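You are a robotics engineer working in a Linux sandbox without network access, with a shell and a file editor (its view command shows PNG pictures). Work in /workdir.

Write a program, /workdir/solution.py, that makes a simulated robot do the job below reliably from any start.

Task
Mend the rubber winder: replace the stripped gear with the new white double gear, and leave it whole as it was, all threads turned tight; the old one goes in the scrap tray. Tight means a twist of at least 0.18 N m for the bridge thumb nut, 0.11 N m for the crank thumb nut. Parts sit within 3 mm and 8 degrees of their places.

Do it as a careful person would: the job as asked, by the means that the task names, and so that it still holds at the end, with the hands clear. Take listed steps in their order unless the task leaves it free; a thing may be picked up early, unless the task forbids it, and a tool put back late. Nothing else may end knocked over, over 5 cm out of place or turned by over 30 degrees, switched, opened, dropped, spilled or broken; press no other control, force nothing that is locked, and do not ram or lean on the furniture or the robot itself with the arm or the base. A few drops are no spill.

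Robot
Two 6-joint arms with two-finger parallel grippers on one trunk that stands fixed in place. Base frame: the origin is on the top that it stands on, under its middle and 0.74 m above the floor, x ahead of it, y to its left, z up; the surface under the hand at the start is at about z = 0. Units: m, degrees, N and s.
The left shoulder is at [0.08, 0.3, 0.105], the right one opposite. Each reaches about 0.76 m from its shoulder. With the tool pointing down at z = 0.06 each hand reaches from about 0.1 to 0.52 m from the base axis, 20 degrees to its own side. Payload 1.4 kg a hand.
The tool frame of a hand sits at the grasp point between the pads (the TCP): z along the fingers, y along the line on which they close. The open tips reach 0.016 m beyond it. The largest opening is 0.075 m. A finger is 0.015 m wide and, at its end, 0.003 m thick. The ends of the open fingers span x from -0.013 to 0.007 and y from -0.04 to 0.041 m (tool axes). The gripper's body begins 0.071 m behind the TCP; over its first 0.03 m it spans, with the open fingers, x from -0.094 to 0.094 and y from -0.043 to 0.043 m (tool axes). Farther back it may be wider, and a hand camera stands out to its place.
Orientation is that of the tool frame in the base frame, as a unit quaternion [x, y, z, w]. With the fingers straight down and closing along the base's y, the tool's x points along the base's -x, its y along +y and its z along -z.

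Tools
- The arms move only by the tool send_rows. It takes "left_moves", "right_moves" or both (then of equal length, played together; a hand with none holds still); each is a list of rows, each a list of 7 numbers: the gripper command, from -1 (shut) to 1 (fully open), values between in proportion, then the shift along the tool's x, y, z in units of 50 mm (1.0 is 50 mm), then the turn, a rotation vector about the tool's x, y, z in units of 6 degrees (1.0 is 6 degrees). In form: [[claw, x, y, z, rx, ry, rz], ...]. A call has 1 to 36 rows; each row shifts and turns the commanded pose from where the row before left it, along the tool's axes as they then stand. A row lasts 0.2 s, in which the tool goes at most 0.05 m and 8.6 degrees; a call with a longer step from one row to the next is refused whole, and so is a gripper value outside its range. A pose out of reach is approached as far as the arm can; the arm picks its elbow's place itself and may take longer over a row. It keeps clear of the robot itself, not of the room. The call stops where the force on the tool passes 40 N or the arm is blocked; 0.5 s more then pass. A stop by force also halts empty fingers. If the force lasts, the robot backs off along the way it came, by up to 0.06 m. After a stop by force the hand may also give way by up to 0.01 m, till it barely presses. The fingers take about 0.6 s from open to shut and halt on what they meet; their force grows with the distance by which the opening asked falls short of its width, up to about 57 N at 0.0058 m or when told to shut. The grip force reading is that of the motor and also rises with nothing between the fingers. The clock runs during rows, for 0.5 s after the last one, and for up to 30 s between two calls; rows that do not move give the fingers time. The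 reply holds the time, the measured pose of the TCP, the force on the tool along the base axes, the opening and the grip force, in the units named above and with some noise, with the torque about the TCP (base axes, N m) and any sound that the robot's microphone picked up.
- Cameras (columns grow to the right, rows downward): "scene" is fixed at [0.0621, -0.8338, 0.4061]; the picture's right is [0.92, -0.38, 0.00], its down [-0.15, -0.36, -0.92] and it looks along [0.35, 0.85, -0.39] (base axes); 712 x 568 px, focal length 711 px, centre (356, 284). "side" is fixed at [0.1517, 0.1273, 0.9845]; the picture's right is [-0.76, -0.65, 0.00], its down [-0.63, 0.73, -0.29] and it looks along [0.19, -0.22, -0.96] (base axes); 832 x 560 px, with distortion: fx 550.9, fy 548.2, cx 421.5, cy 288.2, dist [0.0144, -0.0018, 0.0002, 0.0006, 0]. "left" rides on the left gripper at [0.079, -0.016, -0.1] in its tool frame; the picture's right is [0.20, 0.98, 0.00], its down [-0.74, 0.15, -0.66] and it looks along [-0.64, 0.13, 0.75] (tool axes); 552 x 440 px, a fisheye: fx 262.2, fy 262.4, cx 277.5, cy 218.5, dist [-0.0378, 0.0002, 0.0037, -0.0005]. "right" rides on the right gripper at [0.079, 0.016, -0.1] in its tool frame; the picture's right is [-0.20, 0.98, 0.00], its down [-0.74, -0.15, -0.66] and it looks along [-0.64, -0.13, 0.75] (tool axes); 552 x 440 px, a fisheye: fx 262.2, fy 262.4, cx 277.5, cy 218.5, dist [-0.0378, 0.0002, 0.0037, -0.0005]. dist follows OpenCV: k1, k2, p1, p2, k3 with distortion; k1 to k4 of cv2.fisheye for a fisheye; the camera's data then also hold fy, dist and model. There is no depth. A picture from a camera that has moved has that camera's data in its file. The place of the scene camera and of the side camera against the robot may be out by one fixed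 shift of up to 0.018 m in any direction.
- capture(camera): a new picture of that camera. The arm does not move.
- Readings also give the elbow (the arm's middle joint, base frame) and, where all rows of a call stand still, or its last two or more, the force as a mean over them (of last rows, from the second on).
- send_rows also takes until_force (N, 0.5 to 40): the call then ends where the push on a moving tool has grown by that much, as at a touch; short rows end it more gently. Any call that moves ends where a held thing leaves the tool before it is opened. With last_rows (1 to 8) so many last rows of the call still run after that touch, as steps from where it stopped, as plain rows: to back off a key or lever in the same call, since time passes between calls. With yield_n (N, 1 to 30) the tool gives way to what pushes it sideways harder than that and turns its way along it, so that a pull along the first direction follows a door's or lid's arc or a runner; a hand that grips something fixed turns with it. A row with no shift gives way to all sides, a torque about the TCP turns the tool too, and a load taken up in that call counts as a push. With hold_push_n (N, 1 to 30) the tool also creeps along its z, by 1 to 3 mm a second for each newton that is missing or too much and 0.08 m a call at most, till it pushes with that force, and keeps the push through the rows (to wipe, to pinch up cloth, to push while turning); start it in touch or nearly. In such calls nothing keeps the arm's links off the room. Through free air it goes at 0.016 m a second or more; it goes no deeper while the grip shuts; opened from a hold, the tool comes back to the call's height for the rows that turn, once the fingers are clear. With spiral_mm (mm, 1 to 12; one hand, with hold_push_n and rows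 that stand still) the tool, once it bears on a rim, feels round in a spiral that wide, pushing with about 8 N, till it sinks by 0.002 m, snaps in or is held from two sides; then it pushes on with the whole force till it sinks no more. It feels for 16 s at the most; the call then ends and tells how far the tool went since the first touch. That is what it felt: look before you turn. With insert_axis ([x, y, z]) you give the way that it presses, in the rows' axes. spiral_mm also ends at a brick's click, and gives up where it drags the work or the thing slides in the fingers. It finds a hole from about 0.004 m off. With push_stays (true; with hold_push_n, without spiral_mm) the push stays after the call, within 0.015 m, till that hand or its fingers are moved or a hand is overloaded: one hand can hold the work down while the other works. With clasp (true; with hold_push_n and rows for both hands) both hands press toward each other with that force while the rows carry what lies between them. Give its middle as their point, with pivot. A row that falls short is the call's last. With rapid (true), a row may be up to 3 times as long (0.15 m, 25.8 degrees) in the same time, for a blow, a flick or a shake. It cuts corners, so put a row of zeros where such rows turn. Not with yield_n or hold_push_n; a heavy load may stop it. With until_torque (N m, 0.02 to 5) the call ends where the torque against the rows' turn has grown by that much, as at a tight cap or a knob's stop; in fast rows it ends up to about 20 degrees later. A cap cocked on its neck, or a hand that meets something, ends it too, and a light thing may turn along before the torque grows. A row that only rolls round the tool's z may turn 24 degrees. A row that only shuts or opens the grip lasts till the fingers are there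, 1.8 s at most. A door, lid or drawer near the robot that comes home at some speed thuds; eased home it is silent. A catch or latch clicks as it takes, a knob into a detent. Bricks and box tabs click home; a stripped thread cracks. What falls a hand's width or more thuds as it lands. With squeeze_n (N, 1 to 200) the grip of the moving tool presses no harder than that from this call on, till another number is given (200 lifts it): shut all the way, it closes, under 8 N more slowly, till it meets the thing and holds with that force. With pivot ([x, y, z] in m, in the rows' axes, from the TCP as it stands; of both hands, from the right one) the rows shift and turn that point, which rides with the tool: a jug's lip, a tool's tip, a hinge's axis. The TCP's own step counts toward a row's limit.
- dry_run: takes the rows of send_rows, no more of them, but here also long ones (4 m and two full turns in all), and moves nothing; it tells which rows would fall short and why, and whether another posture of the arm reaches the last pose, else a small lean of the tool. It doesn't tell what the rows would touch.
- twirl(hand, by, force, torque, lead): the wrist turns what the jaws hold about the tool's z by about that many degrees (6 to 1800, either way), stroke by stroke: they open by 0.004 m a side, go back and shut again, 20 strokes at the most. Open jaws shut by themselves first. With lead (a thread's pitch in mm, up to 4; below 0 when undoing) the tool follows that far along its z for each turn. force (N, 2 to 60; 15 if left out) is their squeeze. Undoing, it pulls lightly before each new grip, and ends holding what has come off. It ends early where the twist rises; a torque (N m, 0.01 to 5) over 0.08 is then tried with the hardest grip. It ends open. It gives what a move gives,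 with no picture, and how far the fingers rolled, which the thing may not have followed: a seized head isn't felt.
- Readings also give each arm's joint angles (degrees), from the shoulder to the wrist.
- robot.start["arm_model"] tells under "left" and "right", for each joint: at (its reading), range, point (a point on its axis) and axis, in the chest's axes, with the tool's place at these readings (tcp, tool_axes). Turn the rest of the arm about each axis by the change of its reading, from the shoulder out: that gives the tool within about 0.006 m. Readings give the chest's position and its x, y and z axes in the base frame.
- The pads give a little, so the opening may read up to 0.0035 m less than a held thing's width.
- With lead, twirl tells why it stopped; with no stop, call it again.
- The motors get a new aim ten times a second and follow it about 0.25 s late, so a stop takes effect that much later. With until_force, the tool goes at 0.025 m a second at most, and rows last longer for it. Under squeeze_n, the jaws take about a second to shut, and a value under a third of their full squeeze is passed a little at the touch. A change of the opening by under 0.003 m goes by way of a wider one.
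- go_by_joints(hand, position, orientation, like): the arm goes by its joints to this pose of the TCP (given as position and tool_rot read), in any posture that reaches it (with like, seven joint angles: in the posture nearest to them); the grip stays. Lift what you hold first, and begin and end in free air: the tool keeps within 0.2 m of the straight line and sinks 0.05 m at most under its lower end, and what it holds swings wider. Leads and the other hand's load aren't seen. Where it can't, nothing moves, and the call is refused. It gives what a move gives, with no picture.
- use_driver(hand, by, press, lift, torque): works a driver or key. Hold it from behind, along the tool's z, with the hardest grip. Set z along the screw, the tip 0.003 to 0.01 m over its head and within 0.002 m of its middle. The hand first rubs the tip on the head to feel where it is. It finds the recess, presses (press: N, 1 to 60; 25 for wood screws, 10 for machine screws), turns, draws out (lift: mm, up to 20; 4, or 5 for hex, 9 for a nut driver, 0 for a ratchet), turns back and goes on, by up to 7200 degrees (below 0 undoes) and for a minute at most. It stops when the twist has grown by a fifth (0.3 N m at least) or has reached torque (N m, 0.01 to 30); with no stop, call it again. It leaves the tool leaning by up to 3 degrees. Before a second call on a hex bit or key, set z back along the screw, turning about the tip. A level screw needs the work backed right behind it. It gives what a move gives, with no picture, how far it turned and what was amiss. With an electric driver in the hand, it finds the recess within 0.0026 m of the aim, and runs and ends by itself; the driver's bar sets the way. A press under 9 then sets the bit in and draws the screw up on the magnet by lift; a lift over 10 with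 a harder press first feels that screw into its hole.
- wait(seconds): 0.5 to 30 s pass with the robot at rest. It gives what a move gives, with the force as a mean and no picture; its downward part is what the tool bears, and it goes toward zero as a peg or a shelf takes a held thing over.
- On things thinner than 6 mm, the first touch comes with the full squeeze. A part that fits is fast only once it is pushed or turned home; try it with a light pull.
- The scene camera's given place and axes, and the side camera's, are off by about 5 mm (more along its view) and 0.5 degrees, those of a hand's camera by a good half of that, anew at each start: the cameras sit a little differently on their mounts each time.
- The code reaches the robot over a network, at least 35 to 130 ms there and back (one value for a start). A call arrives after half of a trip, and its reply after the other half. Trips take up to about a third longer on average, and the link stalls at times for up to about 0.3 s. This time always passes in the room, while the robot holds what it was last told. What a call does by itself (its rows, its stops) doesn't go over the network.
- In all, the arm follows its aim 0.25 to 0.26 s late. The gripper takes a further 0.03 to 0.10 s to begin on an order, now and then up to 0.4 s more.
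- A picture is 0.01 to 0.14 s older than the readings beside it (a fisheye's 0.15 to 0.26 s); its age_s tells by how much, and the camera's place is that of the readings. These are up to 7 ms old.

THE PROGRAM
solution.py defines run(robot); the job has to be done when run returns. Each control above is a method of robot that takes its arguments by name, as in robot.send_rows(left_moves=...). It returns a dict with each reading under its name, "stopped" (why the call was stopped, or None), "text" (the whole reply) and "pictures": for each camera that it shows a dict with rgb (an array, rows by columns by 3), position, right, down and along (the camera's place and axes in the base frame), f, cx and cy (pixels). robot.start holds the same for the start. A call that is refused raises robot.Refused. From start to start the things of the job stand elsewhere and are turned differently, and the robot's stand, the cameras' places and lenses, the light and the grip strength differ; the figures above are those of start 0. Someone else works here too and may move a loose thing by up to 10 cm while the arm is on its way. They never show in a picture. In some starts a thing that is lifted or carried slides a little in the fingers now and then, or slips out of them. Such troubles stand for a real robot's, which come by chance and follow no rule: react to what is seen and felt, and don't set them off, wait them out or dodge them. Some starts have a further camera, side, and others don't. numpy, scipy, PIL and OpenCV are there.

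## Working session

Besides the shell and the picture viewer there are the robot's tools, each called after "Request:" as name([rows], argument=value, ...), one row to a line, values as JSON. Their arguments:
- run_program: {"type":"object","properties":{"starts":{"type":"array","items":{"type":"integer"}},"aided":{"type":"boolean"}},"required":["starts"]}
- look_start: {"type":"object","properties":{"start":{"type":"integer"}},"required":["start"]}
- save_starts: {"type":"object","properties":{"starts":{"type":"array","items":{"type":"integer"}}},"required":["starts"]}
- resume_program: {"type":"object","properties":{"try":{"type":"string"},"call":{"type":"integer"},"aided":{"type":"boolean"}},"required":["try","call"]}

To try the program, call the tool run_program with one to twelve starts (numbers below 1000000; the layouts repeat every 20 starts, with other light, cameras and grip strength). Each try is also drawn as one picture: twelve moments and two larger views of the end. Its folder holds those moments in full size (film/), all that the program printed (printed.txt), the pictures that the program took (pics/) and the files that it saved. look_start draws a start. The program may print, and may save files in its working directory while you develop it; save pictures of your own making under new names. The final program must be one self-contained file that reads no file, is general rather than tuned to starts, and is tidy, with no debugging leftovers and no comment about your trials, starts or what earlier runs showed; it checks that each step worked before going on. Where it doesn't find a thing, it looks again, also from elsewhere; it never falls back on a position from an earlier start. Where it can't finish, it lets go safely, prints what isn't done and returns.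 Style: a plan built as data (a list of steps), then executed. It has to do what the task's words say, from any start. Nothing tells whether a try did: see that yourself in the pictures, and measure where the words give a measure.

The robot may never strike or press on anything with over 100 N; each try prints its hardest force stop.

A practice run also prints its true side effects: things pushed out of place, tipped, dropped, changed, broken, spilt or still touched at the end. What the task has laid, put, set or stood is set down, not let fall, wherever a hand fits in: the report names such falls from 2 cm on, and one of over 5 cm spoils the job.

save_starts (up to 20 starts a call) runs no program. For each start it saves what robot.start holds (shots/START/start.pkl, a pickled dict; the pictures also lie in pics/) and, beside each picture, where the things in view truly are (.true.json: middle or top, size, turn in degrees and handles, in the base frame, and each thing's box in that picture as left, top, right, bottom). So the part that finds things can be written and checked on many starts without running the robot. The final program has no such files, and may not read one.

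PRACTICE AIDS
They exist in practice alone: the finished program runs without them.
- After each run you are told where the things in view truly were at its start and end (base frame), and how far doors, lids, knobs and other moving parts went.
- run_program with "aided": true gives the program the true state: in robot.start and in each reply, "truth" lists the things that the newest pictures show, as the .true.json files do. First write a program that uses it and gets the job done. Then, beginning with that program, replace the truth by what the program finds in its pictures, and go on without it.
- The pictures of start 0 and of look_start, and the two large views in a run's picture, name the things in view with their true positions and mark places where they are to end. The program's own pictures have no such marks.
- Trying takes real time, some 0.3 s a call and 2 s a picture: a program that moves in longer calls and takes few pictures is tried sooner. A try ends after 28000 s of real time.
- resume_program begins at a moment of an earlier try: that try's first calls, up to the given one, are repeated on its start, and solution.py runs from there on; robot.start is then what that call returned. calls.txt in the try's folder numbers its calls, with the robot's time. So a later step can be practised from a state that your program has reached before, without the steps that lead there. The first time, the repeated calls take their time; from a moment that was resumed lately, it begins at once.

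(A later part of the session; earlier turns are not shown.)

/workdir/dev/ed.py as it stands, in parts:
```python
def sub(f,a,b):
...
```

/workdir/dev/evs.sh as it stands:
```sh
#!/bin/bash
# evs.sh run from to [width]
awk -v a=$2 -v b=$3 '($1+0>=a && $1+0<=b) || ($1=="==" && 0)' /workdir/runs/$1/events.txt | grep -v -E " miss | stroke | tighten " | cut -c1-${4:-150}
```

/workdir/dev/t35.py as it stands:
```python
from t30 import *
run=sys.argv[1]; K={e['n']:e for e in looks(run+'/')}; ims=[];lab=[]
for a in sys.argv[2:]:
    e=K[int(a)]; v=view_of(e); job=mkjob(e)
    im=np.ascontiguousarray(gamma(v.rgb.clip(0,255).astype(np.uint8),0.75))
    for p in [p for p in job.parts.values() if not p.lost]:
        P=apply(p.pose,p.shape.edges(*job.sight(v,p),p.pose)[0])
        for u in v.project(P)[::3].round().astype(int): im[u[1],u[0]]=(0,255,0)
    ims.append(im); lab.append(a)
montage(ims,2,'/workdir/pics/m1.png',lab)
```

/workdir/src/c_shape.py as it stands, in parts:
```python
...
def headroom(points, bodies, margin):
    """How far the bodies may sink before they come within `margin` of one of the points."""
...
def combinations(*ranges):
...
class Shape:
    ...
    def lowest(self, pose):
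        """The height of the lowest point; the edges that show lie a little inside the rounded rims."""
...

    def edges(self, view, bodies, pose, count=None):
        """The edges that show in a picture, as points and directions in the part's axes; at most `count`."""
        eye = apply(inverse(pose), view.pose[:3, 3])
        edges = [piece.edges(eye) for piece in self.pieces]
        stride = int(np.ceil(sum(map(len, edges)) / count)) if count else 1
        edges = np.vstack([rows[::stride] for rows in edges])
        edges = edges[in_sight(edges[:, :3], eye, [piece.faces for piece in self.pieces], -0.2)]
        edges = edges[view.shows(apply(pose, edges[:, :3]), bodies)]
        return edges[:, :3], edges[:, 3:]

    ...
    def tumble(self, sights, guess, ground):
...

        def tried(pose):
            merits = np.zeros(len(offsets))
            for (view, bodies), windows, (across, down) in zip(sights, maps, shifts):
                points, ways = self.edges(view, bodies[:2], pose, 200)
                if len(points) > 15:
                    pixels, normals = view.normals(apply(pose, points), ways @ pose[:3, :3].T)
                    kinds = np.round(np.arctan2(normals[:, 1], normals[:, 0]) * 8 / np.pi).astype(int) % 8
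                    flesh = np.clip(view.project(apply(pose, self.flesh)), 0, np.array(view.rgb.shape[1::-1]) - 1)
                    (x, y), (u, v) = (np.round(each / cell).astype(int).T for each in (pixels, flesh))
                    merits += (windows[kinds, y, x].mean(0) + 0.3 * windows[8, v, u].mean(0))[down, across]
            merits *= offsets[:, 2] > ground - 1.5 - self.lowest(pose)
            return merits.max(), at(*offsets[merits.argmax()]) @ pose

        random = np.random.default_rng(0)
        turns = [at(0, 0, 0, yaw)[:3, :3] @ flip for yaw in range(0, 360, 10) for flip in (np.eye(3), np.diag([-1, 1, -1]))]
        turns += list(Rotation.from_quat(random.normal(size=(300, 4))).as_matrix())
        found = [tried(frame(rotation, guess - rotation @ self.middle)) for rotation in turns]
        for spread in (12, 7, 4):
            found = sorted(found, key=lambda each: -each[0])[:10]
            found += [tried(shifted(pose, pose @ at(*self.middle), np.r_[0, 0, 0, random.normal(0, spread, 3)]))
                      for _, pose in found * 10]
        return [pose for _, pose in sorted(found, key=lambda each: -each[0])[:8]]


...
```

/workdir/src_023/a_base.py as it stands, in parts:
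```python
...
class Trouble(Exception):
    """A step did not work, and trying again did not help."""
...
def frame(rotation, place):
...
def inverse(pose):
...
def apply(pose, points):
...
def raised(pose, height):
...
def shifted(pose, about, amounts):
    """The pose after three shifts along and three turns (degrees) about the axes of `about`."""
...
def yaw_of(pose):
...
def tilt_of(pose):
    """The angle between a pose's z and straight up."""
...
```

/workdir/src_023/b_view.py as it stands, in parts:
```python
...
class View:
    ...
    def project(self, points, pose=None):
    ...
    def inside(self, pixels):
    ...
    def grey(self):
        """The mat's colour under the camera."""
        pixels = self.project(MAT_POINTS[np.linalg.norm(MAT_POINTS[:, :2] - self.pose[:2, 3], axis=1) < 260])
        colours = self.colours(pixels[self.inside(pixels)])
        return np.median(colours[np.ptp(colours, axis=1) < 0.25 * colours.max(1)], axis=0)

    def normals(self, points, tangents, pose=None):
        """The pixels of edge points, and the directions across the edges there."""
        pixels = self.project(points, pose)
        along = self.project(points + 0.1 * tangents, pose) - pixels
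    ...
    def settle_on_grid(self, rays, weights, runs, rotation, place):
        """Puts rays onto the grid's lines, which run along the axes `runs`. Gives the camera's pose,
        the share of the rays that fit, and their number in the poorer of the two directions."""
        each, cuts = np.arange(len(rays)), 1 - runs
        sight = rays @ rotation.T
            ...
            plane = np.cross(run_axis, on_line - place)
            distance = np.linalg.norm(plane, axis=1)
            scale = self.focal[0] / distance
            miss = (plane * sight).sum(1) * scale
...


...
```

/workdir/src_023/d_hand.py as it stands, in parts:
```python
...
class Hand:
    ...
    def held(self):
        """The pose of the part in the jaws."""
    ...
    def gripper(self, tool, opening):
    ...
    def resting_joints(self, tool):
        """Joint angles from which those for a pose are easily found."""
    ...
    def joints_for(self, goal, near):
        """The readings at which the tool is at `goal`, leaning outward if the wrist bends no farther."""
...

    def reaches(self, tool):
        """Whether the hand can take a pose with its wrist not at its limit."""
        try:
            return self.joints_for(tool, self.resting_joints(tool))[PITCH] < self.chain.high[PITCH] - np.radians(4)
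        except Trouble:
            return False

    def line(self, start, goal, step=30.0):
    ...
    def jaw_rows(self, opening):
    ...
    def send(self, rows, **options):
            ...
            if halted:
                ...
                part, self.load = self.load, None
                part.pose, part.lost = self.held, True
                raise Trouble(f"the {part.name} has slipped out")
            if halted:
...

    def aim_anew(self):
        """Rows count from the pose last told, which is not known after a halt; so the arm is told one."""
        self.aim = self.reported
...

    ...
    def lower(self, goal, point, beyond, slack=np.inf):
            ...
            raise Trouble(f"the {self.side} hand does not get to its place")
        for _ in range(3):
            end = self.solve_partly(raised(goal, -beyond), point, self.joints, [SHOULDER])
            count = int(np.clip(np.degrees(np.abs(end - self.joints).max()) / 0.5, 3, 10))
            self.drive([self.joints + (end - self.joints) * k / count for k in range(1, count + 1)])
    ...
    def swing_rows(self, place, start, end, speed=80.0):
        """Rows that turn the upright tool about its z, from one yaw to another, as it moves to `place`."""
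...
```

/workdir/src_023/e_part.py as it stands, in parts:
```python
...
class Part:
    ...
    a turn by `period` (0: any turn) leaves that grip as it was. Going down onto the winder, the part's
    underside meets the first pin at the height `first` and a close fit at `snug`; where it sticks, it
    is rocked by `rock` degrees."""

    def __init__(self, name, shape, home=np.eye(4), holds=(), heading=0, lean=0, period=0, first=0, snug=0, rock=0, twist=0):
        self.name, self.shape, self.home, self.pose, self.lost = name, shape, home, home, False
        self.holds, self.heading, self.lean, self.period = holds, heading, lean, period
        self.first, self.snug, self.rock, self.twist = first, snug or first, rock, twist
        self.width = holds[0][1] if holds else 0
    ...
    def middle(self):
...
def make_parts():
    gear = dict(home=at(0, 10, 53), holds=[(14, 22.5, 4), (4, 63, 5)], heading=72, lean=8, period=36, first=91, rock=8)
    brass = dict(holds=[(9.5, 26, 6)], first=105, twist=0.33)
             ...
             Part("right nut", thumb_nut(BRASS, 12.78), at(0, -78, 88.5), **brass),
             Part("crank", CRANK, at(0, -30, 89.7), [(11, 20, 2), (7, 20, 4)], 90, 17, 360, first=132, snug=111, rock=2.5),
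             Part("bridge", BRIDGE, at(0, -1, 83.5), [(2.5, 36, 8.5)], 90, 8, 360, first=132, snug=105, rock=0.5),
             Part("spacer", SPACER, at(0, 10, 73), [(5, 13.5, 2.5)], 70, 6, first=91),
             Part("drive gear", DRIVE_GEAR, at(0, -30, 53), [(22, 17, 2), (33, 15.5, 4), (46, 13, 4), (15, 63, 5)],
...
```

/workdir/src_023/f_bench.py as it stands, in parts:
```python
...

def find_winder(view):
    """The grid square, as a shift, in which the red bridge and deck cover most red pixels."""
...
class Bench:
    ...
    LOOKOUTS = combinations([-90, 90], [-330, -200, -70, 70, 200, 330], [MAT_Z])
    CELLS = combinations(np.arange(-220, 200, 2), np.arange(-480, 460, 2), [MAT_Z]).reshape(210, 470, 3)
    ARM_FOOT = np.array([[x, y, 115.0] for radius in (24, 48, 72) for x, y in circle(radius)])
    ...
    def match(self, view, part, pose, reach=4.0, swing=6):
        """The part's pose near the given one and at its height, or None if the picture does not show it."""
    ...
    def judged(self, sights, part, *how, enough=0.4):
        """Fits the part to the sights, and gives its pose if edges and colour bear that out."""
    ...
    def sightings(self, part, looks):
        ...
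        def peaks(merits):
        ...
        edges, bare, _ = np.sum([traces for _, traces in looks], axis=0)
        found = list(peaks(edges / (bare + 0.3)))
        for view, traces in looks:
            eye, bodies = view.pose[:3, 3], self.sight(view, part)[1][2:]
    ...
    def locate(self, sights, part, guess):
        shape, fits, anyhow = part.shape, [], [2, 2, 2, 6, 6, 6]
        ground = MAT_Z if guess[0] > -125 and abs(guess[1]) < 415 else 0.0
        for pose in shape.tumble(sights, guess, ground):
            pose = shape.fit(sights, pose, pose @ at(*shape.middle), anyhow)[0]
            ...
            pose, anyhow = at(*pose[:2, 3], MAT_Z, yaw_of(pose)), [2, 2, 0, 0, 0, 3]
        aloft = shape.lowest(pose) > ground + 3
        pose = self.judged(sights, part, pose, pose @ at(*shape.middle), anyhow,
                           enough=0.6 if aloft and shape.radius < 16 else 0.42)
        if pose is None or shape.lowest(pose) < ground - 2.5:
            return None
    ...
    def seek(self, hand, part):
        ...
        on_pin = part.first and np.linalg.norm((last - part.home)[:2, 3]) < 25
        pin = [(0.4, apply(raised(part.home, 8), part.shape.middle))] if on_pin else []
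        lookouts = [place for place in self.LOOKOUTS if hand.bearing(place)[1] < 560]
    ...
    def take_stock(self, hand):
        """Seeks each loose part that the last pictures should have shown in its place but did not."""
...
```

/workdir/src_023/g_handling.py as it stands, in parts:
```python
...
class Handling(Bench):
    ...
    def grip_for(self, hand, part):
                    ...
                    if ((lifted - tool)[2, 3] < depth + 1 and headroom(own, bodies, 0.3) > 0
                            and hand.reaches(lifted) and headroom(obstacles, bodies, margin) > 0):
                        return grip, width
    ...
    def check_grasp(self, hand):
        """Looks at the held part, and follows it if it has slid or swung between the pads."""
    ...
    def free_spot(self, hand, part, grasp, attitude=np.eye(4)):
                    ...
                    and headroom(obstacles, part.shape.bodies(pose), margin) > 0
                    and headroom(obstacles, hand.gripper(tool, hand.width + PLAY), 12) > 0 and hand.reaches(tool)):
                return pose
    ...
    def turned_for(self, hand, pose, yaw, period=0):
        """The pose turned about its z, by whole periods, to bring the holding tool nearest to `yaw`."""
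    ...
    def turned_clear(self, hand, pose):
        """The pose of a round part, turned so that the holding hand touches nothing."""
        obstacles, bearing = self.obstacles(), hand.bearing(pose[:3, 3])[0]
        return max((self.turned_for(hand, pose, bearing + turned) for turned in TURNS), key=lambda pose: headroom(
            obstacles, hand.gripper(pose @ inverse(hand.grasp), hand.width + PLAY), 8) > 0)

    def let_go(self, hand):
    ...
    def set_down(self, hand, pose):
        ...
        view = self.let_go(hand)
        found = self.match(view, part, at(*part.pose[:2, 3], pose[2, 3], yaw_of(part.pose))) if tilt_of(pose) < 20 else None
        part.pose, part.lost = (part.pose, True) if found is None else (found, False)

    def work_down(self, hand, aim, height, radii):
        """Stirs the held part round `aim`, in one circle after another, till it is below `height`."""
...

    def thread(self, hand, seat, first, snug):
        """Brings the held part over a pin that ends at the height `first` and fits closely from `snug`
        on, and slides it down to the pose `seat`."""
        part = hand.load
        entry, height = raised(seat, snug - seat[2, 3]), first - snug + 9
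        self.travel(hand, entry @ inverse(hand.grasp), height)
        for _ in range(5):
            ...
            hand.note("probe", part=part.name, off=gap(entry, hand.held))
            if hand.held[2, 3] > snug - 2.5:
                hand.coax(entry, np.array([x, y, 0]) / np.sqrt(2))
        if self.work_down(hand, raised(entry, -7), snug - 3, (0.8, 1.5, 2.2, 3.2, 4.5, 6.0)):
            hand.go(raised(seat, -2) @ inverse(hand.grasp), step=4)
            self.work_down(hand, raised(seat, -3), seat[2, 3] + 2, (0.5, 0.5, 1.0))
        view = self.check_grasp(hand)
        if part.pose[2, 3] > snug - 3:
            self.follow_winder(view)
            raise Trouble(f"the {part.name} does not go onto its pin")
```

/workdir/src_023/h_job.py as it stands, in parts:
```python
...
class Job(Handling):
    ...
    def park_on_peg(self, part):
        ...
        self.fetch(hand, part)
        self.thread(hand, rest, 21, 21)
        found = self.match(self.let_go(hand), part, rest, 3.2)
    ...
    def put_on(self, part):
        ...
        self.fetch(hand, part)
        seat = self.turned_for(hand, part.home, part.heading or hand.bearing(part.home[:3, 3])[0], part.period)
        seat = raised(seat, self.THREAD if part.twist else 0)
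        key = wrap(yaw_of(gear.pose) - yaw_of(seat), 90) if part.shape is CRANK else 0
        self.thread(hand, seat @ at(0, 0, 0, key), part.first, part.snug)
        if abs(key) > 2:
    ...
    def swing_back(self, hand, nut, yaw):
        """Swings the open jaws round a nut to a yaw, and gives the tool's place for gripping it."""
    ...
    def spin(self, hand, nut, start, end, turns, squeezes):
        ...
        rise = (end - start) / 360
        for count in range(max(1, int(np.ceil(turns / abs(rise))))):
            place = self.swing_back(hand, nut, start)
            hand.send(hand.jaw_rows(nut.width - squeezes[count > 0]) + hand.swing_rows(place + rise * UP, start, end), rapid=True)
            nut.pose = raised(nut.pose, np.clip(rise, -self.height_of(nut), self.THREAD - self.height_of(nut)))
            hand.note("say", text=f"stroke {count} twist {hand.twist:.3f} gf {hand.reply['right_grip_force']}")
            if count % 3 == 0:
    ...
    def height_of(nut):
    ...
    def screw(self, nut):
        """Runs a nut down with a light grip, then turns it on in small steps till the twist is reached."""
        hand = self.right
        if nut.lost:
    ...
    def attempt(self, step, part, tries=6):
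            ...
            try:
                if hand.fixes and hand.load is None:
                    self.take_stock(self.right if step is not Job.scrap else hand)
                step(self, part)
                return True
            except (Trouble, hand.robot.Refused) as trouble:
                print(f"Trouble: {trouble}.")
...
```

```bash
cd /workdir; dev/evs.sh 023_start28 213 330 150 | grep -v "big corr"; dev/evs.sh 023_start28 381 412 150| grep -v "big corr"; dev/evs.sh 023_start28 698 722 150
```

```text
213 TROUBLE the bridge has slipped out
214 match crank nut [77.8 -139.6 9.0] y-21.0 t0.0 s0.86 c1.0 T[68 -143 11.0] y126 t24
214 match left nut [55.6 -278.0 9.0] y-60.8 t0.0 s0.93 c1.0 T[56 -278 9.0] y82 t0
214 match right nut [-37.1 -240.2 9.0] y7.5 t0.0 s0.96 c1.0 T[-37 -240 9.0] y176 t0
218 INSPECT bridge [ 90.   -80.    11.47] of [((0.12), (90.0), (-80.0), (11.0))]
224 match bridge [91.7 -108.2 12.7] y-2.6 t14.7 s0.62 c1.0 T[93 -108 15.5] y-3 t157
226 match bridge [91.7 -109.0 12.7] y-2.5 t14.7 s0.69 c1.0 T[93 -108 15.5] y-3 t157
228 match bridge [91.7 -108.8 12.7] y-2.4 t14.7 s0.68 c1.0 T[93 -108 15.5] y-3 t157
232 TROUBLE the jaws missed the bridge
233 match crank nut [76.4 -137.1 9.0] y-21.0 t0.0 s0.25 c0.45 T[51 -143 11.0] y124 t47
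233 match crank nut [76.2 -137.1 9.0] y-21.0 t0.0 s0.25 c0.45 T[51 -143 11.0] y124 t47
233 MISSING crank nut
237 INSPECT crank nut [  48.   -142.     15.95] of [((0.36), (48.0), (-142.0), (16.0)), ((0.26), (96.0), (-138.0), (16.0)), ((0.23), (76.0), (-104.0),
243 match crank nut [56.0 -142.6 13.3] y-86.3 t47.4 s0.93 c1.0 T[51 -143 11.0] y124 t47
247 INSPECT bridge [ 90.   -96.    11.47] of [((0.08), (90.0), (-96.0), (11.0))]
253 match bridge [96.8 -108.2 9.0] y1.4 t0.0 s0.85 c1.0 T[97 -108 9.5] y1 t180
256 match bridge [96.7 -108.3 9.0] y1.5 t0.0 s0.94 c1.0 T[97 -108 9.5] y1 t180
261 match bridge [96.7 -108.3 9.0] y1.5 t0.0 s0.94 c1.0 T[97 -108 9.5] y1 t180
264 match bridge [96.8 -108.2 9.0] y1.4 t0.1 s0.95 cNone T[97 -108 9.5] y1 t180
266 grasp bridge [95.5 -108.3 27.4] y1.5 t0.5 s0.95/0.95 slid [-0.0 -0.0 -0.0 -0.0 -0.0 -0.0] op34.3 T[95 -109 27.5] y2 t179
269 grasp bridge [13.2 -261.4 49.7] y-112.3 t4.5 s0.93/0.93 slid [0.0 0.0 -0.0 0.0 0.0 0.0] op34.3 T[13 -261 49.5] y-112 t175
270 seat bridge [-1.6 0.3 -0.3 0.4 0.3 -0.2] F [-2.9, 1.8, 2.5]
273 match bridge [7.9 -258.6 23.0] y-112.3 t0.0 s0.96 c1.0 T[8 -258 23.5] y-112 t180
273 match crank nut [56.3 -142.3 13.3] y-85.9 t47.4 s0.73 c1.0 T[51 -143 11.0] y124 t47
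273 match bridge [7.9 -258.6 23.0] y-112.3 t0.0 s0.96 c1.0 T[8 -258 23.5] y-112 t180
275 match spacer [-0.5 9.4 73.0] y-0.0 t0.0 s0.44 c1.0 T[0 10 73.0] y0 t0
277 TROUBLE the jaws missed the spacer
278 match crank nut [56.3 -142.3 13.3] y-85.9 t47.4 s0.73 c1.0 T[51 -143 11.0] y124 t47
278 match bridge [7.9 -258.6 23.0] y-112.3 t0.0 s0.96 c1.0 T[8 -258 23.5] y-112 t180
282 INSPECT spacer [ -46. -208.   14.] of [((0.67), (6.0), (-228.0), (14.0)), ((0.67), (-46.0), (-208.0), (14.0)), ((0.67), (46.0), (-244.0), (14.0)),
288 match spacer [-16.0 -219.3 22.1] y67.5 t87.2 s0.22 c1.0 T?
288 INSPECT spacer [   6. -228.   14.] of [((0.67), (6.0), (-228.0), (14.0)), ((0.67), (46.0), (-244.0), (14.0)), ((0.66), (20.0), (-234.0), (14.0)), 
295 match spacer [-18.8 -244.5 25.3] y-99.9 t49.9 s0.39 c1.0 T?
299 INSPECT spacer [  38. -240.   14.] of [((0.74), (38.0), (-240.0), (14.0)), (0.4, (0.0), (10.0), (86.0)), ((0.28), (-152.0), (-158.0), (14.0)), ((0
305 match spacer [15.5 -231.2 28.9] y-108.7 t84.7 s0.32 c1.0 T?
305 INSPECT spacer [ 0. 10. 86.] of [(0.4, (0.0), (10.0), (86.0)), ((0.28), (-152.0), (-158.0), (14.0)), ((0.27), (-36.0), (198.0), (14.0)), ((0.26), 
312 match spacer [1.7 11.9 75.1] y-97.5 t21.5 s0.75 c1.0 T[0 10 73.0] y-1 t0
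314 match spacer [1.5 11.8 75.1] y-97.6 t21.5 s0.77 c1.0 T[0 10 73.0] y-1 t0
316 match spacer [1.6 11.9 75.1] y-97.2 t21.5 s0.65 c1.0 T[0 10 73.0] y-1 t0
319 match spacer [1.9 11.8 75.1] y-97.2 t21.4 s0.62 cNone T[0 10 73.0] y-1 t1
321 grasp spacer [3.0 12.5 94.5] y-97.2 t21.4 s0.41/0.69 slid [-1.5 -1.6 -1.4 -9.3 9.5 -0.0] op12.1 T[1 10 93.0] y-1 t1
323 grasp spacer [95.3 -68.5 36.5] y-130.0 t4.1 s0.56/0.56 slid [-0.0 -0.0 0.0 0.0 0.0 -0.0] op12.1 T[95 -69 36.0] y-36 t4
324 seat spacer [-0.6 0.5 1.4 0.2 0.1 0.0] F [-1.1, -1.8, 3.6]
327 match spacer [88.7 -69.6 9.0] y-129.9 t0.0 s0.67 c1.0 T[89 -70 9.0] y-36 t0
327 match crank nut [56.0 -142.6 13.3] y-86.4 t47.4 s0.92 c1.0 T[51 -143 11.0] y124 t47
327 match spacer [88.7 -69.6 9.0] y-129.9 t0.0 s0.65 c1.0 T[89 -70 9.0] y-36 t0
329 match drive gear [-0.3 -30.3 53.0] y-1.1 t0.0 s0.66 c1.0 T[0 -30 53.0] y-1 t0
381 match new gear [-0.1 10.0 53.2] y0.5 t0.1 s0.80 c0.7 T[0 10 53.0] y1 t0
381 match crank nut [53.8 -140.4 13.3] y-87.5 t47.4 s0.36 c1.0 T[51 -143 11.0] y124 t47
381 MISSING crank nut
386 INSPECT crank nut [  48.   -142.     15.95] of [((0.4), (-34.0), (-220.0), (16.0)), ((0.39), (10.0), (-236.0), (16.0)), ((0.37), (48.0), (-142.0),
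392 match crank nut [56.1 -142.6 13.2] y-115.0 t47.6 s0.93 c1.0 T[51 -143 11.0] y124 t47
394 match drive gear [81.7 -214.4 9.0] y-32.4 t0.0 s0.16 c0.03 T[146 -262 9.0] y-36 t0
394 TROUBLE the drive gear is not where it was
395 match crank nut [56.3 -142.5 13.2] y-115.4 t47.6 s0.77 c1.0 T[51 -143 11.0] y124 t47
395 match bridge [7.8 -258.5 23.0] y-112.4 t0.0 s0.89 c1.0 T[8 -258 23.5] y-112 t180
395 match spacer [88.9 -69.6 9.0] y-129.9 t0.0 s0.76 c1.0 T[89 -70 9.0] y-36 t0
399 INSPECT drive gear [ 152. -262.   21.] of [((0.41), (152.0), (-262.0), (21.0)), ((0.15), (44.0), (-256.0), (21.0)), ((0.1), (-144.0), (-480.0), (2
405 match drive gear [146.3 -261.7 9.0] y-36.3 t0.0 s0.63 c1.0 T[146 -262 9.0] y-36 t0
407 match drive gear [146.2 -261.7 9.0] y-36.3 t0.0 s0.66 c1.0 T[146 -262 9.0] y-36 t0
409 match drive gear [146.2 -261.8 9.0] y-36.4 t0.0 s0.68 c1.0 T[146 -262 9.0] y-36 t0
412 match drive gear [146.0 -262.2 9.0] y-38.4 t0.5 s0.65 cNone T[146 -262 9.0] y-38 t2
698 match crank [0.1 -30.0 90.6] y-3.3 t1.1 s0.70 c1.0 T[1 -29 89.5] y-3 t2
700 match crank nut [56.3 -142.5 13.2] y-114.9 t47.6 s0.72 c1.0 T[51 -143 11.0] y124 t47
703 match crank nut [56.6 -142.5 13.2] y-115.0 t47.6 s0.66 cNone T[51 -143 12.0] y123 t47
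705 grasp crank nut [57.7 -142.4 32.7] y-115.0 t47.5 s0.72/0.72 slid [-0.0 0.0 -0.0 0.0 0.0 0.0] op20.7 T[51 -143 31.0] y123 t47
705 STAND UP lean 34 rel 50 left 16
707 grasp crank nut [-92.0 -297.7 37.4] y-141.5 t23.8 s0.78/0.78 slid [-0.0 -0.0 -0.0 0.0 -0.0 0.0] op20.7 T[-94 -295 38.0] y83 t23
708 seat crank nut [0.4 -1.5 -1.1 0.1 -0.6 -0.2] F [-2.2, 1.0, 1.6]
711 match crank nut [-99.1 -290.8 10.8] y-141.2 t0.0 s0.68 c1.0 T[-99 -291 9.0] y80 t0
713 match crank nut [-99.8 -290.0 10.8] y-141.2 t0.0 s0.84 c1.0 T[-99 -291 9.0] y80 t0
715 match crank nut [-99.8 -290.1 10.8] y-141.2 t0.0 s0.90 c1.0 T[-99 -291 9.0] y80 t0
718 match crank nut [-100.1 -289.9 10.8] y-141.2 t0.1 s0.68 cNone T[-100 -291 10.0] y81 t0
720 grasp crank nut [-99.4 -290.4 31.8] y-141.1 t0.4 s0.54/0.80 slid [0.4 -0.5 -1.6 1.1 1.2 -0.0] op20.8 T[-99 -291 31.0] y81 t0
722 grasp crank nut [-1.6 -31.2 144.9] y-80.7 t2.1 s0.74/0.74 slid [-0.0 -0.0 -0.0 -0.0 0.0 -0.0] op20.8 T[-2 -31 145.0] y141 t4
```

```bash
cd /workdir/dev; grep -E "^27[3-8] " ../runs/023_start28/events.txt | cut -c1-150; python lg.py 023_start28 274 278 | cut -c1-170; python t35.py 023_start28 275 280 282 299; grep -h -A3 "== park_on_trestles" ../runs/023_start2[1349]/events.txt ../runs/023_start3*/events.txt | grep spacer | cut -c1-100
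```

```text
273 match bridge [7.9 -258.6 23.0] y-112.3 t0.0 s0.96 c1.0 T[8 -258 23.5] y-112 t180
273 match crank nut [56.3 -142.3 13.3] y-85.9 t47.4 s0.73 c1.0 T[51 -143 11.0] y124 t47
273 match bridge [7.9 -258.6 23.0] y-112.3 t0.0 s0.96 c1.0 T[8 -258 23.5] y-112 t180
275 match spacer [-0.5 9.4 73.0] y-0.0 t0.0 s0.44 c1.0 T[0 10 73.0] y0 t0
275    miss [0.2 0.1] 0.1 000000
277 TROUBLE the jaws missed the spacer
278 match crank nut [56.3 -142.3 13.3] y-85.9 t47.4 s0.73 c1.0 T[51 -143 11.0] y124 t47
278 match bridge [7.9 -258.6 23.0] y-112.3 t0.0 s0.96 c1.0 T[8 -258 23.5] y-112 t180
274   q [ 30.78  10.33  95.85  63.82  88.63 -42.45] lag [0.29 1.11 0.34 0.5  0.45 0.16] F [0.7, -0.5, 1.2] T [-0.02, 0.0, 0.02] 27.4
      short [-0.01  0.27 -0.11 -0.13 -0.11 -0.2 ] sense [1 1 1 1 1 1] sag [-0.03 -0.18 -0.27  0.1  -0.05 -0.26]
275 look [ -1.16   8.17 107.7 ] corr [ 0.15  0.13  2.07 -0.03 -0.4   0.07]
      miss [0.24 0.11]
276   q [ 30.71  14.43  96.04  63.71  88.47 -42.61] lag [ 0.07  0.65 -0.48  0.15  0.08 -0.15] F [-3.2, -1.5, -1.1] T [0.01, -0.02, -0.02] 27.4
      short [ 0.07 -0.28 -0.19  0.11  0.16  0.16] sense [0 1 0 0 0 0] sag [-0.03 -0.08 -0.31  0.05 -0.09 -0.33]
277   q [ 30.66  14.46  95.84  63.74  88.57 -42.57] lag [ 0.04 -0.12 -0.09  0.   -0.18 -0.35] F [0.5, -0.3, 0.7] T [-0.03, -0.01, 0.0] 21.1
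278   q [ 30.65  14.48  95.82  63.74  88.57 -42.58] lag [ 0.   -0.11 -0.27  0.03 -0.08 -0.3 ] F [-2.1, -1.2, -1.5] T [-0.04, 0.0, -0.01] 26.8
245 match spacer [-0.6 9.5 73.0] y-0.0 t0.0 s0.71 c1.0 T[0 10 73.0] y0 t0
229 match spacer [-1.0 9.7 73.0] y-0.0 t0.0 s0.76 c1.0 T[-1 10 73.0] y0 t0
231 match spacer [-0.8 9.6 73.0] y-0.0 t0.0 s0.72 c1.0 T[0 10 73.0] y0 t0
232 match spacer [-0.2 9.3 73.0] y-0.0 t0.0 s0.55 c1.0 T[0 10 73.0] y0 t0
223 match spacer [-0.1 9.5 73.0] y-0.0 t0.0 s0.56 c1.0 T[0 10 73.0] y0 t0
232 match spacer [-0.4 9.6 73.0] y-0.0 t0.0 s0.61 c1.0 T[0 10 73.0] y0 t0
229 match spacer [-0.4 9.7 73.0] y-0.0 t0.0 s0.73 c1.0 T[0 10 73.0] y0 t0
```

View /workdir/pics/m1.png

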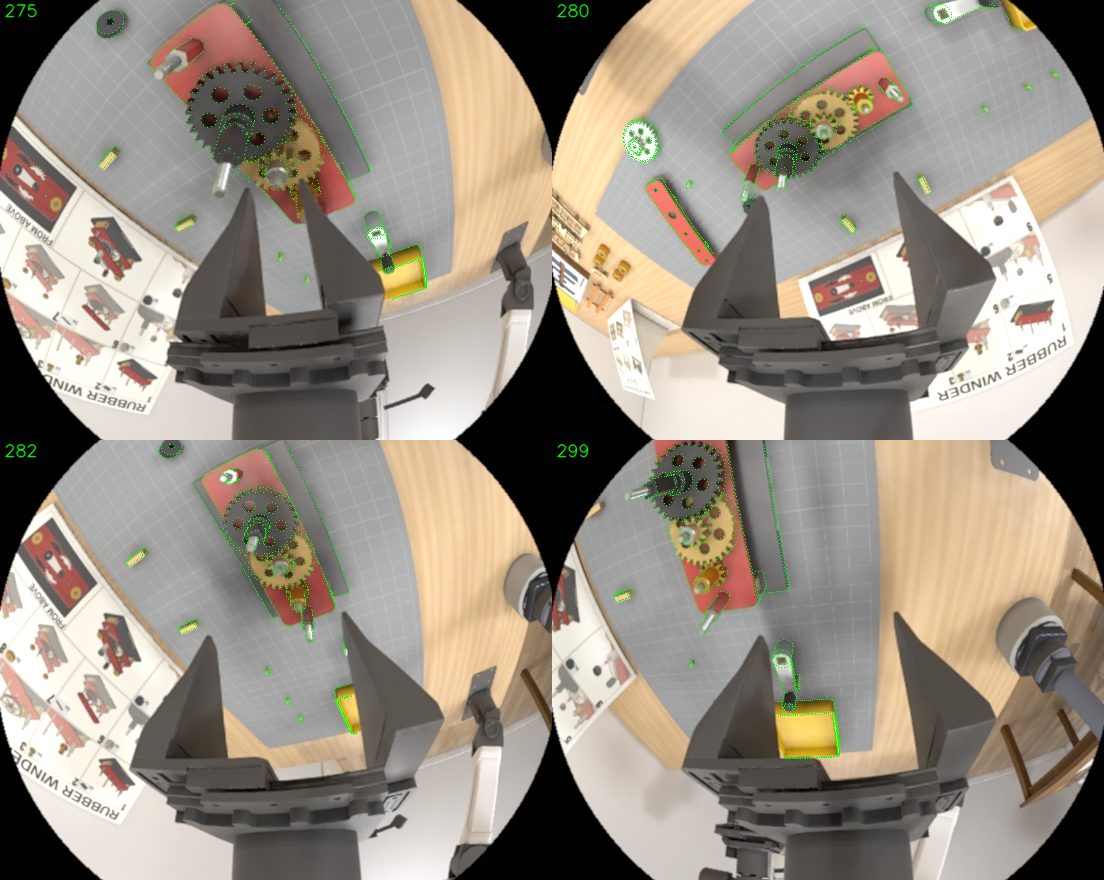

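```bash
cd /workdir; for r in 24 29 26 30 33; do echo "--- $r"; awk '/^== put_on (right|left|crank) nut/{printf "\n%s %s: ",$3,$4; f=1; next} /^== /{f=0} f&&/ stroke /{printf "s%s ",$5} f&&/ tighten /{printf "[%s %s] ",$4,$6} END{print ""}' runs/023_start$r/events.txt | cut -c1-900; done; grep -E " stroke [01] " runs/023_start24/events.txt | head -n 6
```

```text
--- 24

right nut:: s-0.112 s-0.052 s-0.072 s-0.053 s-0.054 s-0.073 s-0.053 s-0.072 s-0.063 s-0.041 s-0.031 s-0.060 s-0.032 s-0.050 s-0.051 s-0.062 s-0.071 s-0.200 [26.3 -0.249] [23.3 -0.319] [20.6 -0.368] 
left nut:: s-0.071 s-0.071 s-0.062 s-0.051 s-0.061 s-0.032 s-0.072 s-0.040 s-0.092 s-0.022 s-0.151 [139.6 -0.309] [136.2 -0.259] [133.1 -0.251] [129.8 -0.208] [126.5 -0.149] [123.8 -0.148] [121.2 -0.252] [118.7 -0.319] [116.5 -0.377] 
crank nut:: s-0.092 s-0.041 s-0.051 s-0.082 s-0.043 s-0.044 s-0.024 s-0.020 s-0.054 s-0.061 s-0.131 [121.2 -0.310] 
--- 29

right nut:: s-0.054 s-0.052 s-0.077 s-0.095 s-0.044 s-0.034 s-0.044 s-0.061 s-0.044 s-0.055 s0.014 s-0.015 s-0.054 s-0.033 s-0.075 s-0.065 [22.6 -0.087] [14.8 -0.059] [7.0 -0.129] [-0.3 -0.194] [-3.2 -0.247] [-6.2 -0.275] [-8.7 -0.272] [-11.6 -0.328] [-14.0 -0.388] 
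left nut:: s-0.060 s-0.066 s-0.088 s-0.037 s-0.047 s-0.065 s-0.041 s-0.020 s-0.061 s-0.034 s-0.273 [127.6 -0.337] 
crank nut:: s-0.064 s-0.060 s-0.030 s-0.031 s-0.031 s-0.061 s-0.062 s-0.036 s-0.071 s-0.039 s-0.218 [108.2 -0.237] [105.1 -0.219] [101.7 -0.188] [98.2 -0.148] [95.7 -0.139] [92.7 -0.218] [90.4 -0.266] 
--- 26

right nut:: s-0.069 s-0.041 s-0.080 s-0.061 s-0.021 s-0.030 s-0.100 s-0.030 s-0.040 s-0.082 s-0.042 s-0.052 s-0.051 s-0.053 s-0.072 s-0.051 s-0.161 [29.1 -0.290] [26.1 -0.349] 
left nut:: s-0.060 s-0.061 s-0.060 s-0.072 s-0.099 s-0.061 s-0.014 s-0.073 s-0.055 s-0.054 s-0.170 [133.7 -0.341] 
crank nut:: s-0.069 s-0.069 s-0.050 s-0.030 s-0.019 s-0.040 s-0.050 s-0.040 s-0.080 s-0.040 s-0.160 [117.5 -0.270] 
--- 30

right nut:: s-0.050 s-0.050 s-0.050 s-0.060 s-0.070 s-0.060 s-0.080 s-0.069 s-0.060 s-0.040 s-0.021 s-0.051 s-0.080 s-0.040 s-0.041 s-0.060 s-0.011 s-0.170 [26.4 -0.304] [23.8 -0.349] 
left nut:: s-0.070 s-0.052 s-0.081 s-0.071 s-0.063 s-0.053 s-0.042 s-0.083 s-0.083 s-0.074 s-0.141 [139.3 -0.348] 
crank nut:: s-0.070 s-0.049 s-0.049 s-0.050 s-0.060 s-0.048 s-0.050 s-0.068 s-0.040 s-0.070 s-0.100 [120.6 -0.211] [117.6 -0.290] 
--- 33

right nut:: s-0.040 s-0.058 s-0.058 s-0.088 s-0.057 s-0.056 s-0.062 s-0.046 s-0.079 s-0.084 s-0.070 s-0.057 s-0.094 s-0.056 s-0.045 s-0.056 s-0.052 s-0.267 [24.6 -0.310] [21.9 -0.381] 
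left nut:: s-0.068 s-0.070 s-0.060 s-0.078 s-0.060 s-0.059 s-0.039 s-0.069 s-0.068 s-0.049 s-0.170 [133.7 -0.352] 
26 stroke 0 twist 0.069 gf 23.6
29 stroke 1 twist 0.028 gf 15.7
99 stroke 0 twist 0.069 gf 24.4
102 stroke 1 twist 0.061 gf 15.3
154 stroke 0 twist 0.039 gf 29.9
157 stroke 1 twist 0.051 gf 11.4
```

```bash
cd /workdir/dev; cat ed.py; cat > e50.py <<'E'
from ed import sub
# views
sub('b_view','''        """The mat's colour under the camera."""
        pixels = self.project(MAT_POINTS[np.linalg.norm(MAT_POINTS[:, :2] - self.pose[:2, 3], axis=1) < 260])
        colours = self.colours(pixels[self.inside(pixels)])
        return np.median(colours[np.ptp(colours, axis=1) < 0.25 * colours.max(1)], axis=0)
''','''        """The mat's colour under the camera."""
        pixels = self.project(MAT_POINTS[np.linalg.norm(MAT_POINTS[:, :2] - self.pose[:2, 3], axis=1) < 260])
        colours = self.colours(pixels)[self.inside(pixels)]
        colours = colours[np.ptp(colours, axis=1) < 0.25 * colours.max(1)]
        if len(colours) < 20:
            raise Trouble("the mat is not to be seen")
        return np.median(colours, axis=0)
''')
sub('b_view','distance = np.linalg.norm(plane, axis=1)\n','distance = np.linalg.norm(plane, axis=1) + 1e-6\n')
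# shapes
sub('c_shape','''    def edges(self, view, bodies, pose, count=None):''','''    def rests(self):
        """The turns that put the part down on each side on which it can lie."""
        hull, downs = ConvexHull(self.rims - self.middle).equations, []
        feet = hull[:, :3] * -hull[:, 3:]
        steady = hull[(feet @ hull[:, :3].T + hull[:, 3]).max(1) < 1.5]
        for down in steady[np.argsort(-steady[:, 3]), :3]:
            if np.abs(down[:2]).min() < 0.15 and all(down @ other < 0.95 for other in downs):
                downs.append(down)
        return [Rotation.align_vectors([-UP], [down])[0].as_matrix() for down in downs]

    def edges(self, view, bodies, pose, count=None):''')
sub('c_shape','''        def tried(pose):
            merits = np.zeros(len(offsets))''','''        def best(found, count):
            return sorted(found, key=lambda each: -each[0])[:count]

        def tried(pose):
            merits = np.zeros(len(offsets))''')
sub('c_shape','''        turns = [at(0, 0, 0, yaw)[:3, :3] @ flip for yaw in range(0, 360, 10) for flip in (np.eye(3), np.diag([-1, 1, -1]))]
        turns += list(Rotation.from_quat(random.normal(size=(300, 4))).as_matrix())
        found = [tried(frame(rotation, guess - rotation @ self.middle)) for rotation in turns]
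        for spread in (12, 7, 4):
            found = sorted(found, key=lambda each: -each[0])[:10]
            found += [tried(shifted(pose, pose @ at(*self.middle), np.r_[0, 0, 0, random.normal(0, spread, 3)]))
                      for _, pose in found * 10]
        return [pose for _, pose in sorted(found, key=lambda each: -each[0])[:8]]
''','''        rests = [at(0, 0, 0, yaw)[:3, :3] @ rest for rest in self.rests() for yaw in range(0, 360, 10)]
        lying, found = ([tried(frame(rotation, guess - rotation @ self.middle)) for rotation in turns]
                        for turns in (rests, Rotation.from_quat(random.normal(size=(300, 4))).as_matrix()))
        found += lying
        for spread in (12, 7, 4):
            found = best(found, 10)
            found += [tried(shifted(pose, pose @ at(*self.middle), np.r_[0, 0, 0, random.normal(0, spread, 3)]))
                      for _, pose in found * 10]
        return [pose for _, pose in best(lying, 4) + best(found, 7)]
''')
# hand
sub('d_hand','''                part.pose, part.lost = self.held, True
''','''                part.pose, part.lost = raised(self.held, MAT_Z - part.shape.lowest(self.held)), True
''')
sub('d_hand','''    def reaches(self, tool):
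        """Whether the hand can take a pose with its wrist not at its limit."""
        try:
            return self.joints_for(tool, self.resting_joints(tool))[PITCH] < self.chain.high[PITCH] - np.radians(4)
        except Trouble:
            return False
''','''    def strain(self, tool):
        """How far a pose takes the wrist into the last degrees before its limit; 0 if it is reached with ease."""
        try:
            return max(0.0, self.joints_for(tool, self.resting_joints(tool))[PITCH] - self.chain.high[PITCH] + np.radians(4))
        except Trouble:
            return np.inf
''')
sub('d_hand','''        """Rows count from the pose last told, which is not known after a halt; so the arm is told one."""''',
'''        """Rows count from the pose last told, which drifts and is not known after a halt; so the arm is told one."""''')
sub('g_handling','and hand.reaches(lifted) and','and not hand.strain(lifted) and')
sub('g_handling','12) > 0 and hand.reaches(tool)):','12) > 0 and not hand.strain(tool)):')
sub('g_handling','''        """The pose of a round part, turned so that the holding hand touches nothing."""
        obstacles, bearing = self.obstacles(), hand.bearing(pose[:3, 3])[0]
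        return max((self.turned_for(hand, pose, bearing + turned) for turned in TURNS), key=lambda pose: headroom(
            obstacles, hand.gripper(pose @ inverse(hand.grasp), hand.width + PLAY), 8) > 0)
''','''        """The pose of a round part, turned so that the holding hand touches nothing and reaches it well."""
        def trouble(pose):
            tool = pose @ inverse(hand.grasp)
            return headroom(obstacles, hand.gripper(tool, hand.width + PLAY), 6) < 0, hand.strain(raised(tool, 12))

        obstacles, bearing = self.obstacles(), hand.bearing(pose[:3, 3])[0]
        return min((self.turned_for(hand, pose, bearing + turned) for turned in TURNS), key=trouble)
''')
sub('g_handling','''        found = self.match(view, part, at(*part.pose[:2, 3], pose[2, 3], yaw_of(part.pose))) if tilt_of(pose) < 20 else None
''','''        upright = at(*part.pose[:2, 3], part.shape.lowest(pose), yaw_of(part.pose))
        found = self.match(view, part, upright) if tilt_of(pose) < 20 else None
''')
sub('g_handling','''    def thread(self, hand, seat, first, snug):
        """Brings the held part over a pin that ends at the height `first` and fits closely from `snug`
        on, and slides it down to the pose `seat`."""
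        part = hand.load
        entry, height = raised(seat, snug - seat[2, 3]), first - snug + 9
''','''    def thread(self, hand, seat, first, gates):
        """Brings the held part over a pin that ends at the height `first`, works it into the close fits
        that begin at the heights `gates`, and slides it down to the pose `seat`."""
        def level(height):
            return raised(seat, height - seat[2, 3])

        part, entry, height = hand.load, level(gates[0]), first - gates[0] + 9
''')
sub('g_handling','''            if hand.held[2, 3] > snug - 2.5:''','''            if hand.held[2, 3] > gates[0] - 2.5:''')
sub('g_handling','''        if self.work_down(hand, raised(entry, -7), snug - 3, (0.8, 1.5, 2.2, 3.2, 4.5, 6.0)):
            hand.go(raised(seat, -2) @ inverse(hand.grasp), step=4)
            self.work_down(hand, raised(seat, -3), seat[2, 3] + 2, (0.5, 0.5, 1.0))
        view = self.check_grasp(hand)
        if part.pose[2, 3] > snug - 3:
''','''        free = all(self.work_down(hand, level(gate - 7), gate - 3, (0.8, 1.5, 2.2, 3.2, 4.5, 6.0)) for gate in gates)
        for stage in np.linspace(gates[-1] - 7, seat[2, 3], int((gates[-1] - seat[2, 3]) / 16) + 2)[1:]:
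            if free:
                hand.go(level(stage - 2) @ inverse(hand.grasp), step=4)
                free = self.work_down(hand, level(stage - 3), stage + 2, (0.5, 0.5, 1.0))
        view = self.check_grasp(hand)
        if part.pose[2, 3] > min(gates[-1] - 3, seat[2, 3] + 12):
''')
# parts
sub('e_part','''underside meets the first pin at the height `first` and a close fit at `snug`; where it sticks, it
    is rocked by `rock` degrees."""''','''underside meets the first pin at the height `first` and close fits at `gates`; where it sticks, it
    is rocked by `rock` degrees. A nut is turned on till the hand reads `twist` (N m), its own friction included."""''')
sub('e_part','first=0, snug=0, rock=0','first=0, gates=(), rock=0')
sub('e_part','self.first, self.snug, self.rock, self.twist = first, snug or first, rock, twist','self.first, self.gates, self.rock, self.twist = first, gates or [first], rock, twist')
sub('e_part','snug=111','gates=[111]'); sub('e_part','snug=105','gates=[111, 105]')
sub('e_part','[(14, 22.5, 4), (4, 63, 5)]','[(14, 22.5, 4), (4, 63, 5), (17, 22.5, 4)]')
sub('e_part','[(5, 13.5, 2.5)]','[(6, 13.5, 2)]')
# bench
sub('f_bench','CELLS = combinations(np.arange(-220, 200, 2), np.arange(-480, 460, 2), [MAT_Z]).reshape(210, 470, 3)',
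 'CELLS = combinations(np.arange(-200, 200, 2), np.arange(-450, 450, 2), [MAT_Z]).reshape(200, 450, 3)')
sub('f_bench','''def find_winder(view):''','''def on_mat(place):
    return place[0] > -140 and abs(place[1]) < 430


def find_winder(view):''')
sub('f_bench','''        found = list(peaks(edges / (bare + 0.3)))
''','''        found = [(merit if on_mat(place) else 0.3 * merit, place) for merit, place in peaks(edges / (bare + 0.3))]
''')
sub('f_bench','''        ground = MAT_Z if guess[0] > -125 and abs(guess[1]) < 415 else 0.0
''','''        ground = MAT_Z if on_mat(guess * 1.12) else 0.0
''')
sub('f_bench','''        aloft = shape.lowest(pose) > ground + 3
        pose = self.judged(sights, part, pose, pose @ at(*shape.middle), anyhow,
                           enough=0.6 if aloft and shape.radius < 16 else 0.42)
''','''        doubtful = not on_mat(guess) or shape.radius < 16 and shape.lowest(pose) > ground + 3
        centre = apply(pose, [0, 0, shape.middle[2]])
        if part.first and tilt_of(pose) < 30 and np.hypot(*(centre - part.home[:3, 3])[:2]) < 3 and centre[2] < part.first:
            pose, anyhow, doubtful = at(*part.home[:2, 3], centre[2] - shape.middle[2], yaw_of(pose)), [0.3, 0.3, 2, 1, 1, 3], False
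        pose = self.judged(sights, part, pose, pose @ at(*shape.middle), anyhow, enough=0.6 if doubtful else 0.42)
''')
sub('f_bench','pin = [(0.4, apply','pin = [(1.0, apply')
# job
sub('h_job','self.thread(hand, rest, 21, 21)','self.thread(hand, rest, 21, [21])')
sub('h_job','''        seat = self.turned_for(hand, part.home, part.heading or hand.bearing(part.home[:3, 3])[0], part.period)
        seat = raised(seat, self.THREAD if part.twist else 0)
''','''        if part.twist:
            seat = self.turned_clear(hand, raised(part.home, self.THREAD))
        else:
            seat = self.turned_for(hand, part.home, part.heading, part.period)
''')
sub('h_job','part.first, part.snug)','part.first, part.gates)')
sub('h_job','''        for count in range(max(1, int(np.ceil(turns / abs(rise))))):
            place = self.swing_back(hand, nut, start)
            hand.send(hand.jaw_rows(nut.width - squeezes[count > 0]) + hand.swing_rows(place + rise * UP, start, end), rapid=True)
            nut.pose = raised(nut.pose, np.clip(rise, -self.height_of(nut), self.THREAD - self.height_of(nut)))
''','''        for count in range(int(np.ceil(turns / abs(rise) - 0.01))):
            place = self.swing_back(hand, nut, start)
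            nut.pose = raised(nut.pose, np.clip(rise, -self.height_of(nut), self.THREAD - self.height_of(nut)))
            hand.send(hand.jaw_rows(nut.width - squeezes[count > 0]) + hand.swing_rows(place + rise * UP, start, end), rapid=True)
''')
sub('h_job','''        """Runs a nut down with a light grip, then turns it on in small steps till the twist is reached."""''',
'''        """Runs a nut down with a light grip, then turns it on in small steps till the twist is reached.
        That is done with the hand square to the arm, where the arm's friction hardly shows in the twist."""''')
sub('h_job','''        for _ in range(3):
            place, yaw, twist = self.swing_back(hand, nut, high), high, 0.0
''','''        high = np.clip(hand.bearing(nut.middle)[0] + 20, low + 45, high)
        low = max(low, high - 50)
        for _ in range(6):
            place, yaw, twist = self.swing_back(hand, nut, high), high, 0.0
''')
sub('h_job','''                if hand.fixes and hand.load is None:
                    self.take_stock(self.right if step is not Job.scrap else hand)
''','''                if hand.fixes and hand.load is None:
                    hand.aim_anew()
                    self.take_stock(hand)
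''')
sub('h_job','except (Trouble, hand.robot.Refused) as trouble:','except (Trouble, hand.robot.Refused, ValueError, cv2.error) as trouble:')
E
python e50.py; python - <<'E'
from harness import *
from core import *
for k,p in make_parts().items():
    if k not in('frame','pegs','right nut','old gear'): print(k,[ (round(tilt_of(frame(r,[0,0,0])))) for r in p.shape.rests()])
E
```

```text
def sub(f,a,b):
    s=open('/workdir/src/'+f).read(); assert s.count(a)==1,(f,s.count(a),a); open('/workdir/src/'+f,'w').write(s.replace(a,b))Traceback (most recent call last):
  File "/workdir/dev/e50.py", line 3, in <module>
    sub('b_view','''        """The mat's colour under the camera."""
    ~~~^^^^^^^^^^^^^^^^^^^^^^^^^^^^^^^^^^^^^^^^^^^^^^^^^^^^^^^^^^^^^
            pixels = self.project(MAT_POINTS[np.linalg.norm(MAT_POINTS[:, :2] - self.pose[:2, 3], axis=1) < 260])
            ^^^^^^^^^^^^^^^^^^^^^^^^^^^^^^^^^^^^^^^^^^^^^^^^^^^^^^^^^^^^^^^^^^^^^^^^^^^^^^^^^^^^^^^^^^^^^^^^^^^^^
    ...<8 lines>...
            return np.median(colours, axis=0)
            ^^^^^^^^^^^^^^^^^^^^^^^^^^^^^^^^^
    ''')
    ^^^^
  File "/workdir/dev/ed.py", line 2, in sub
    s=open('/workdir/src/'+f).read(); assert s.count(a)==1,(f,s.count(a),a); open('/workdir/src/'+f,'w').write(s.replace(a,b))
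      ~~~~^^^^^^^^^^^^^^^^^^^
FileNotFoundError: [Errno 2] No such file or directory: '/workdir/src/b_view'
Traceback (most recent call last):
  File "<stdin>", line 4, in <module>
AttributeError: 'Shape' object has no attribute 'rests'
```

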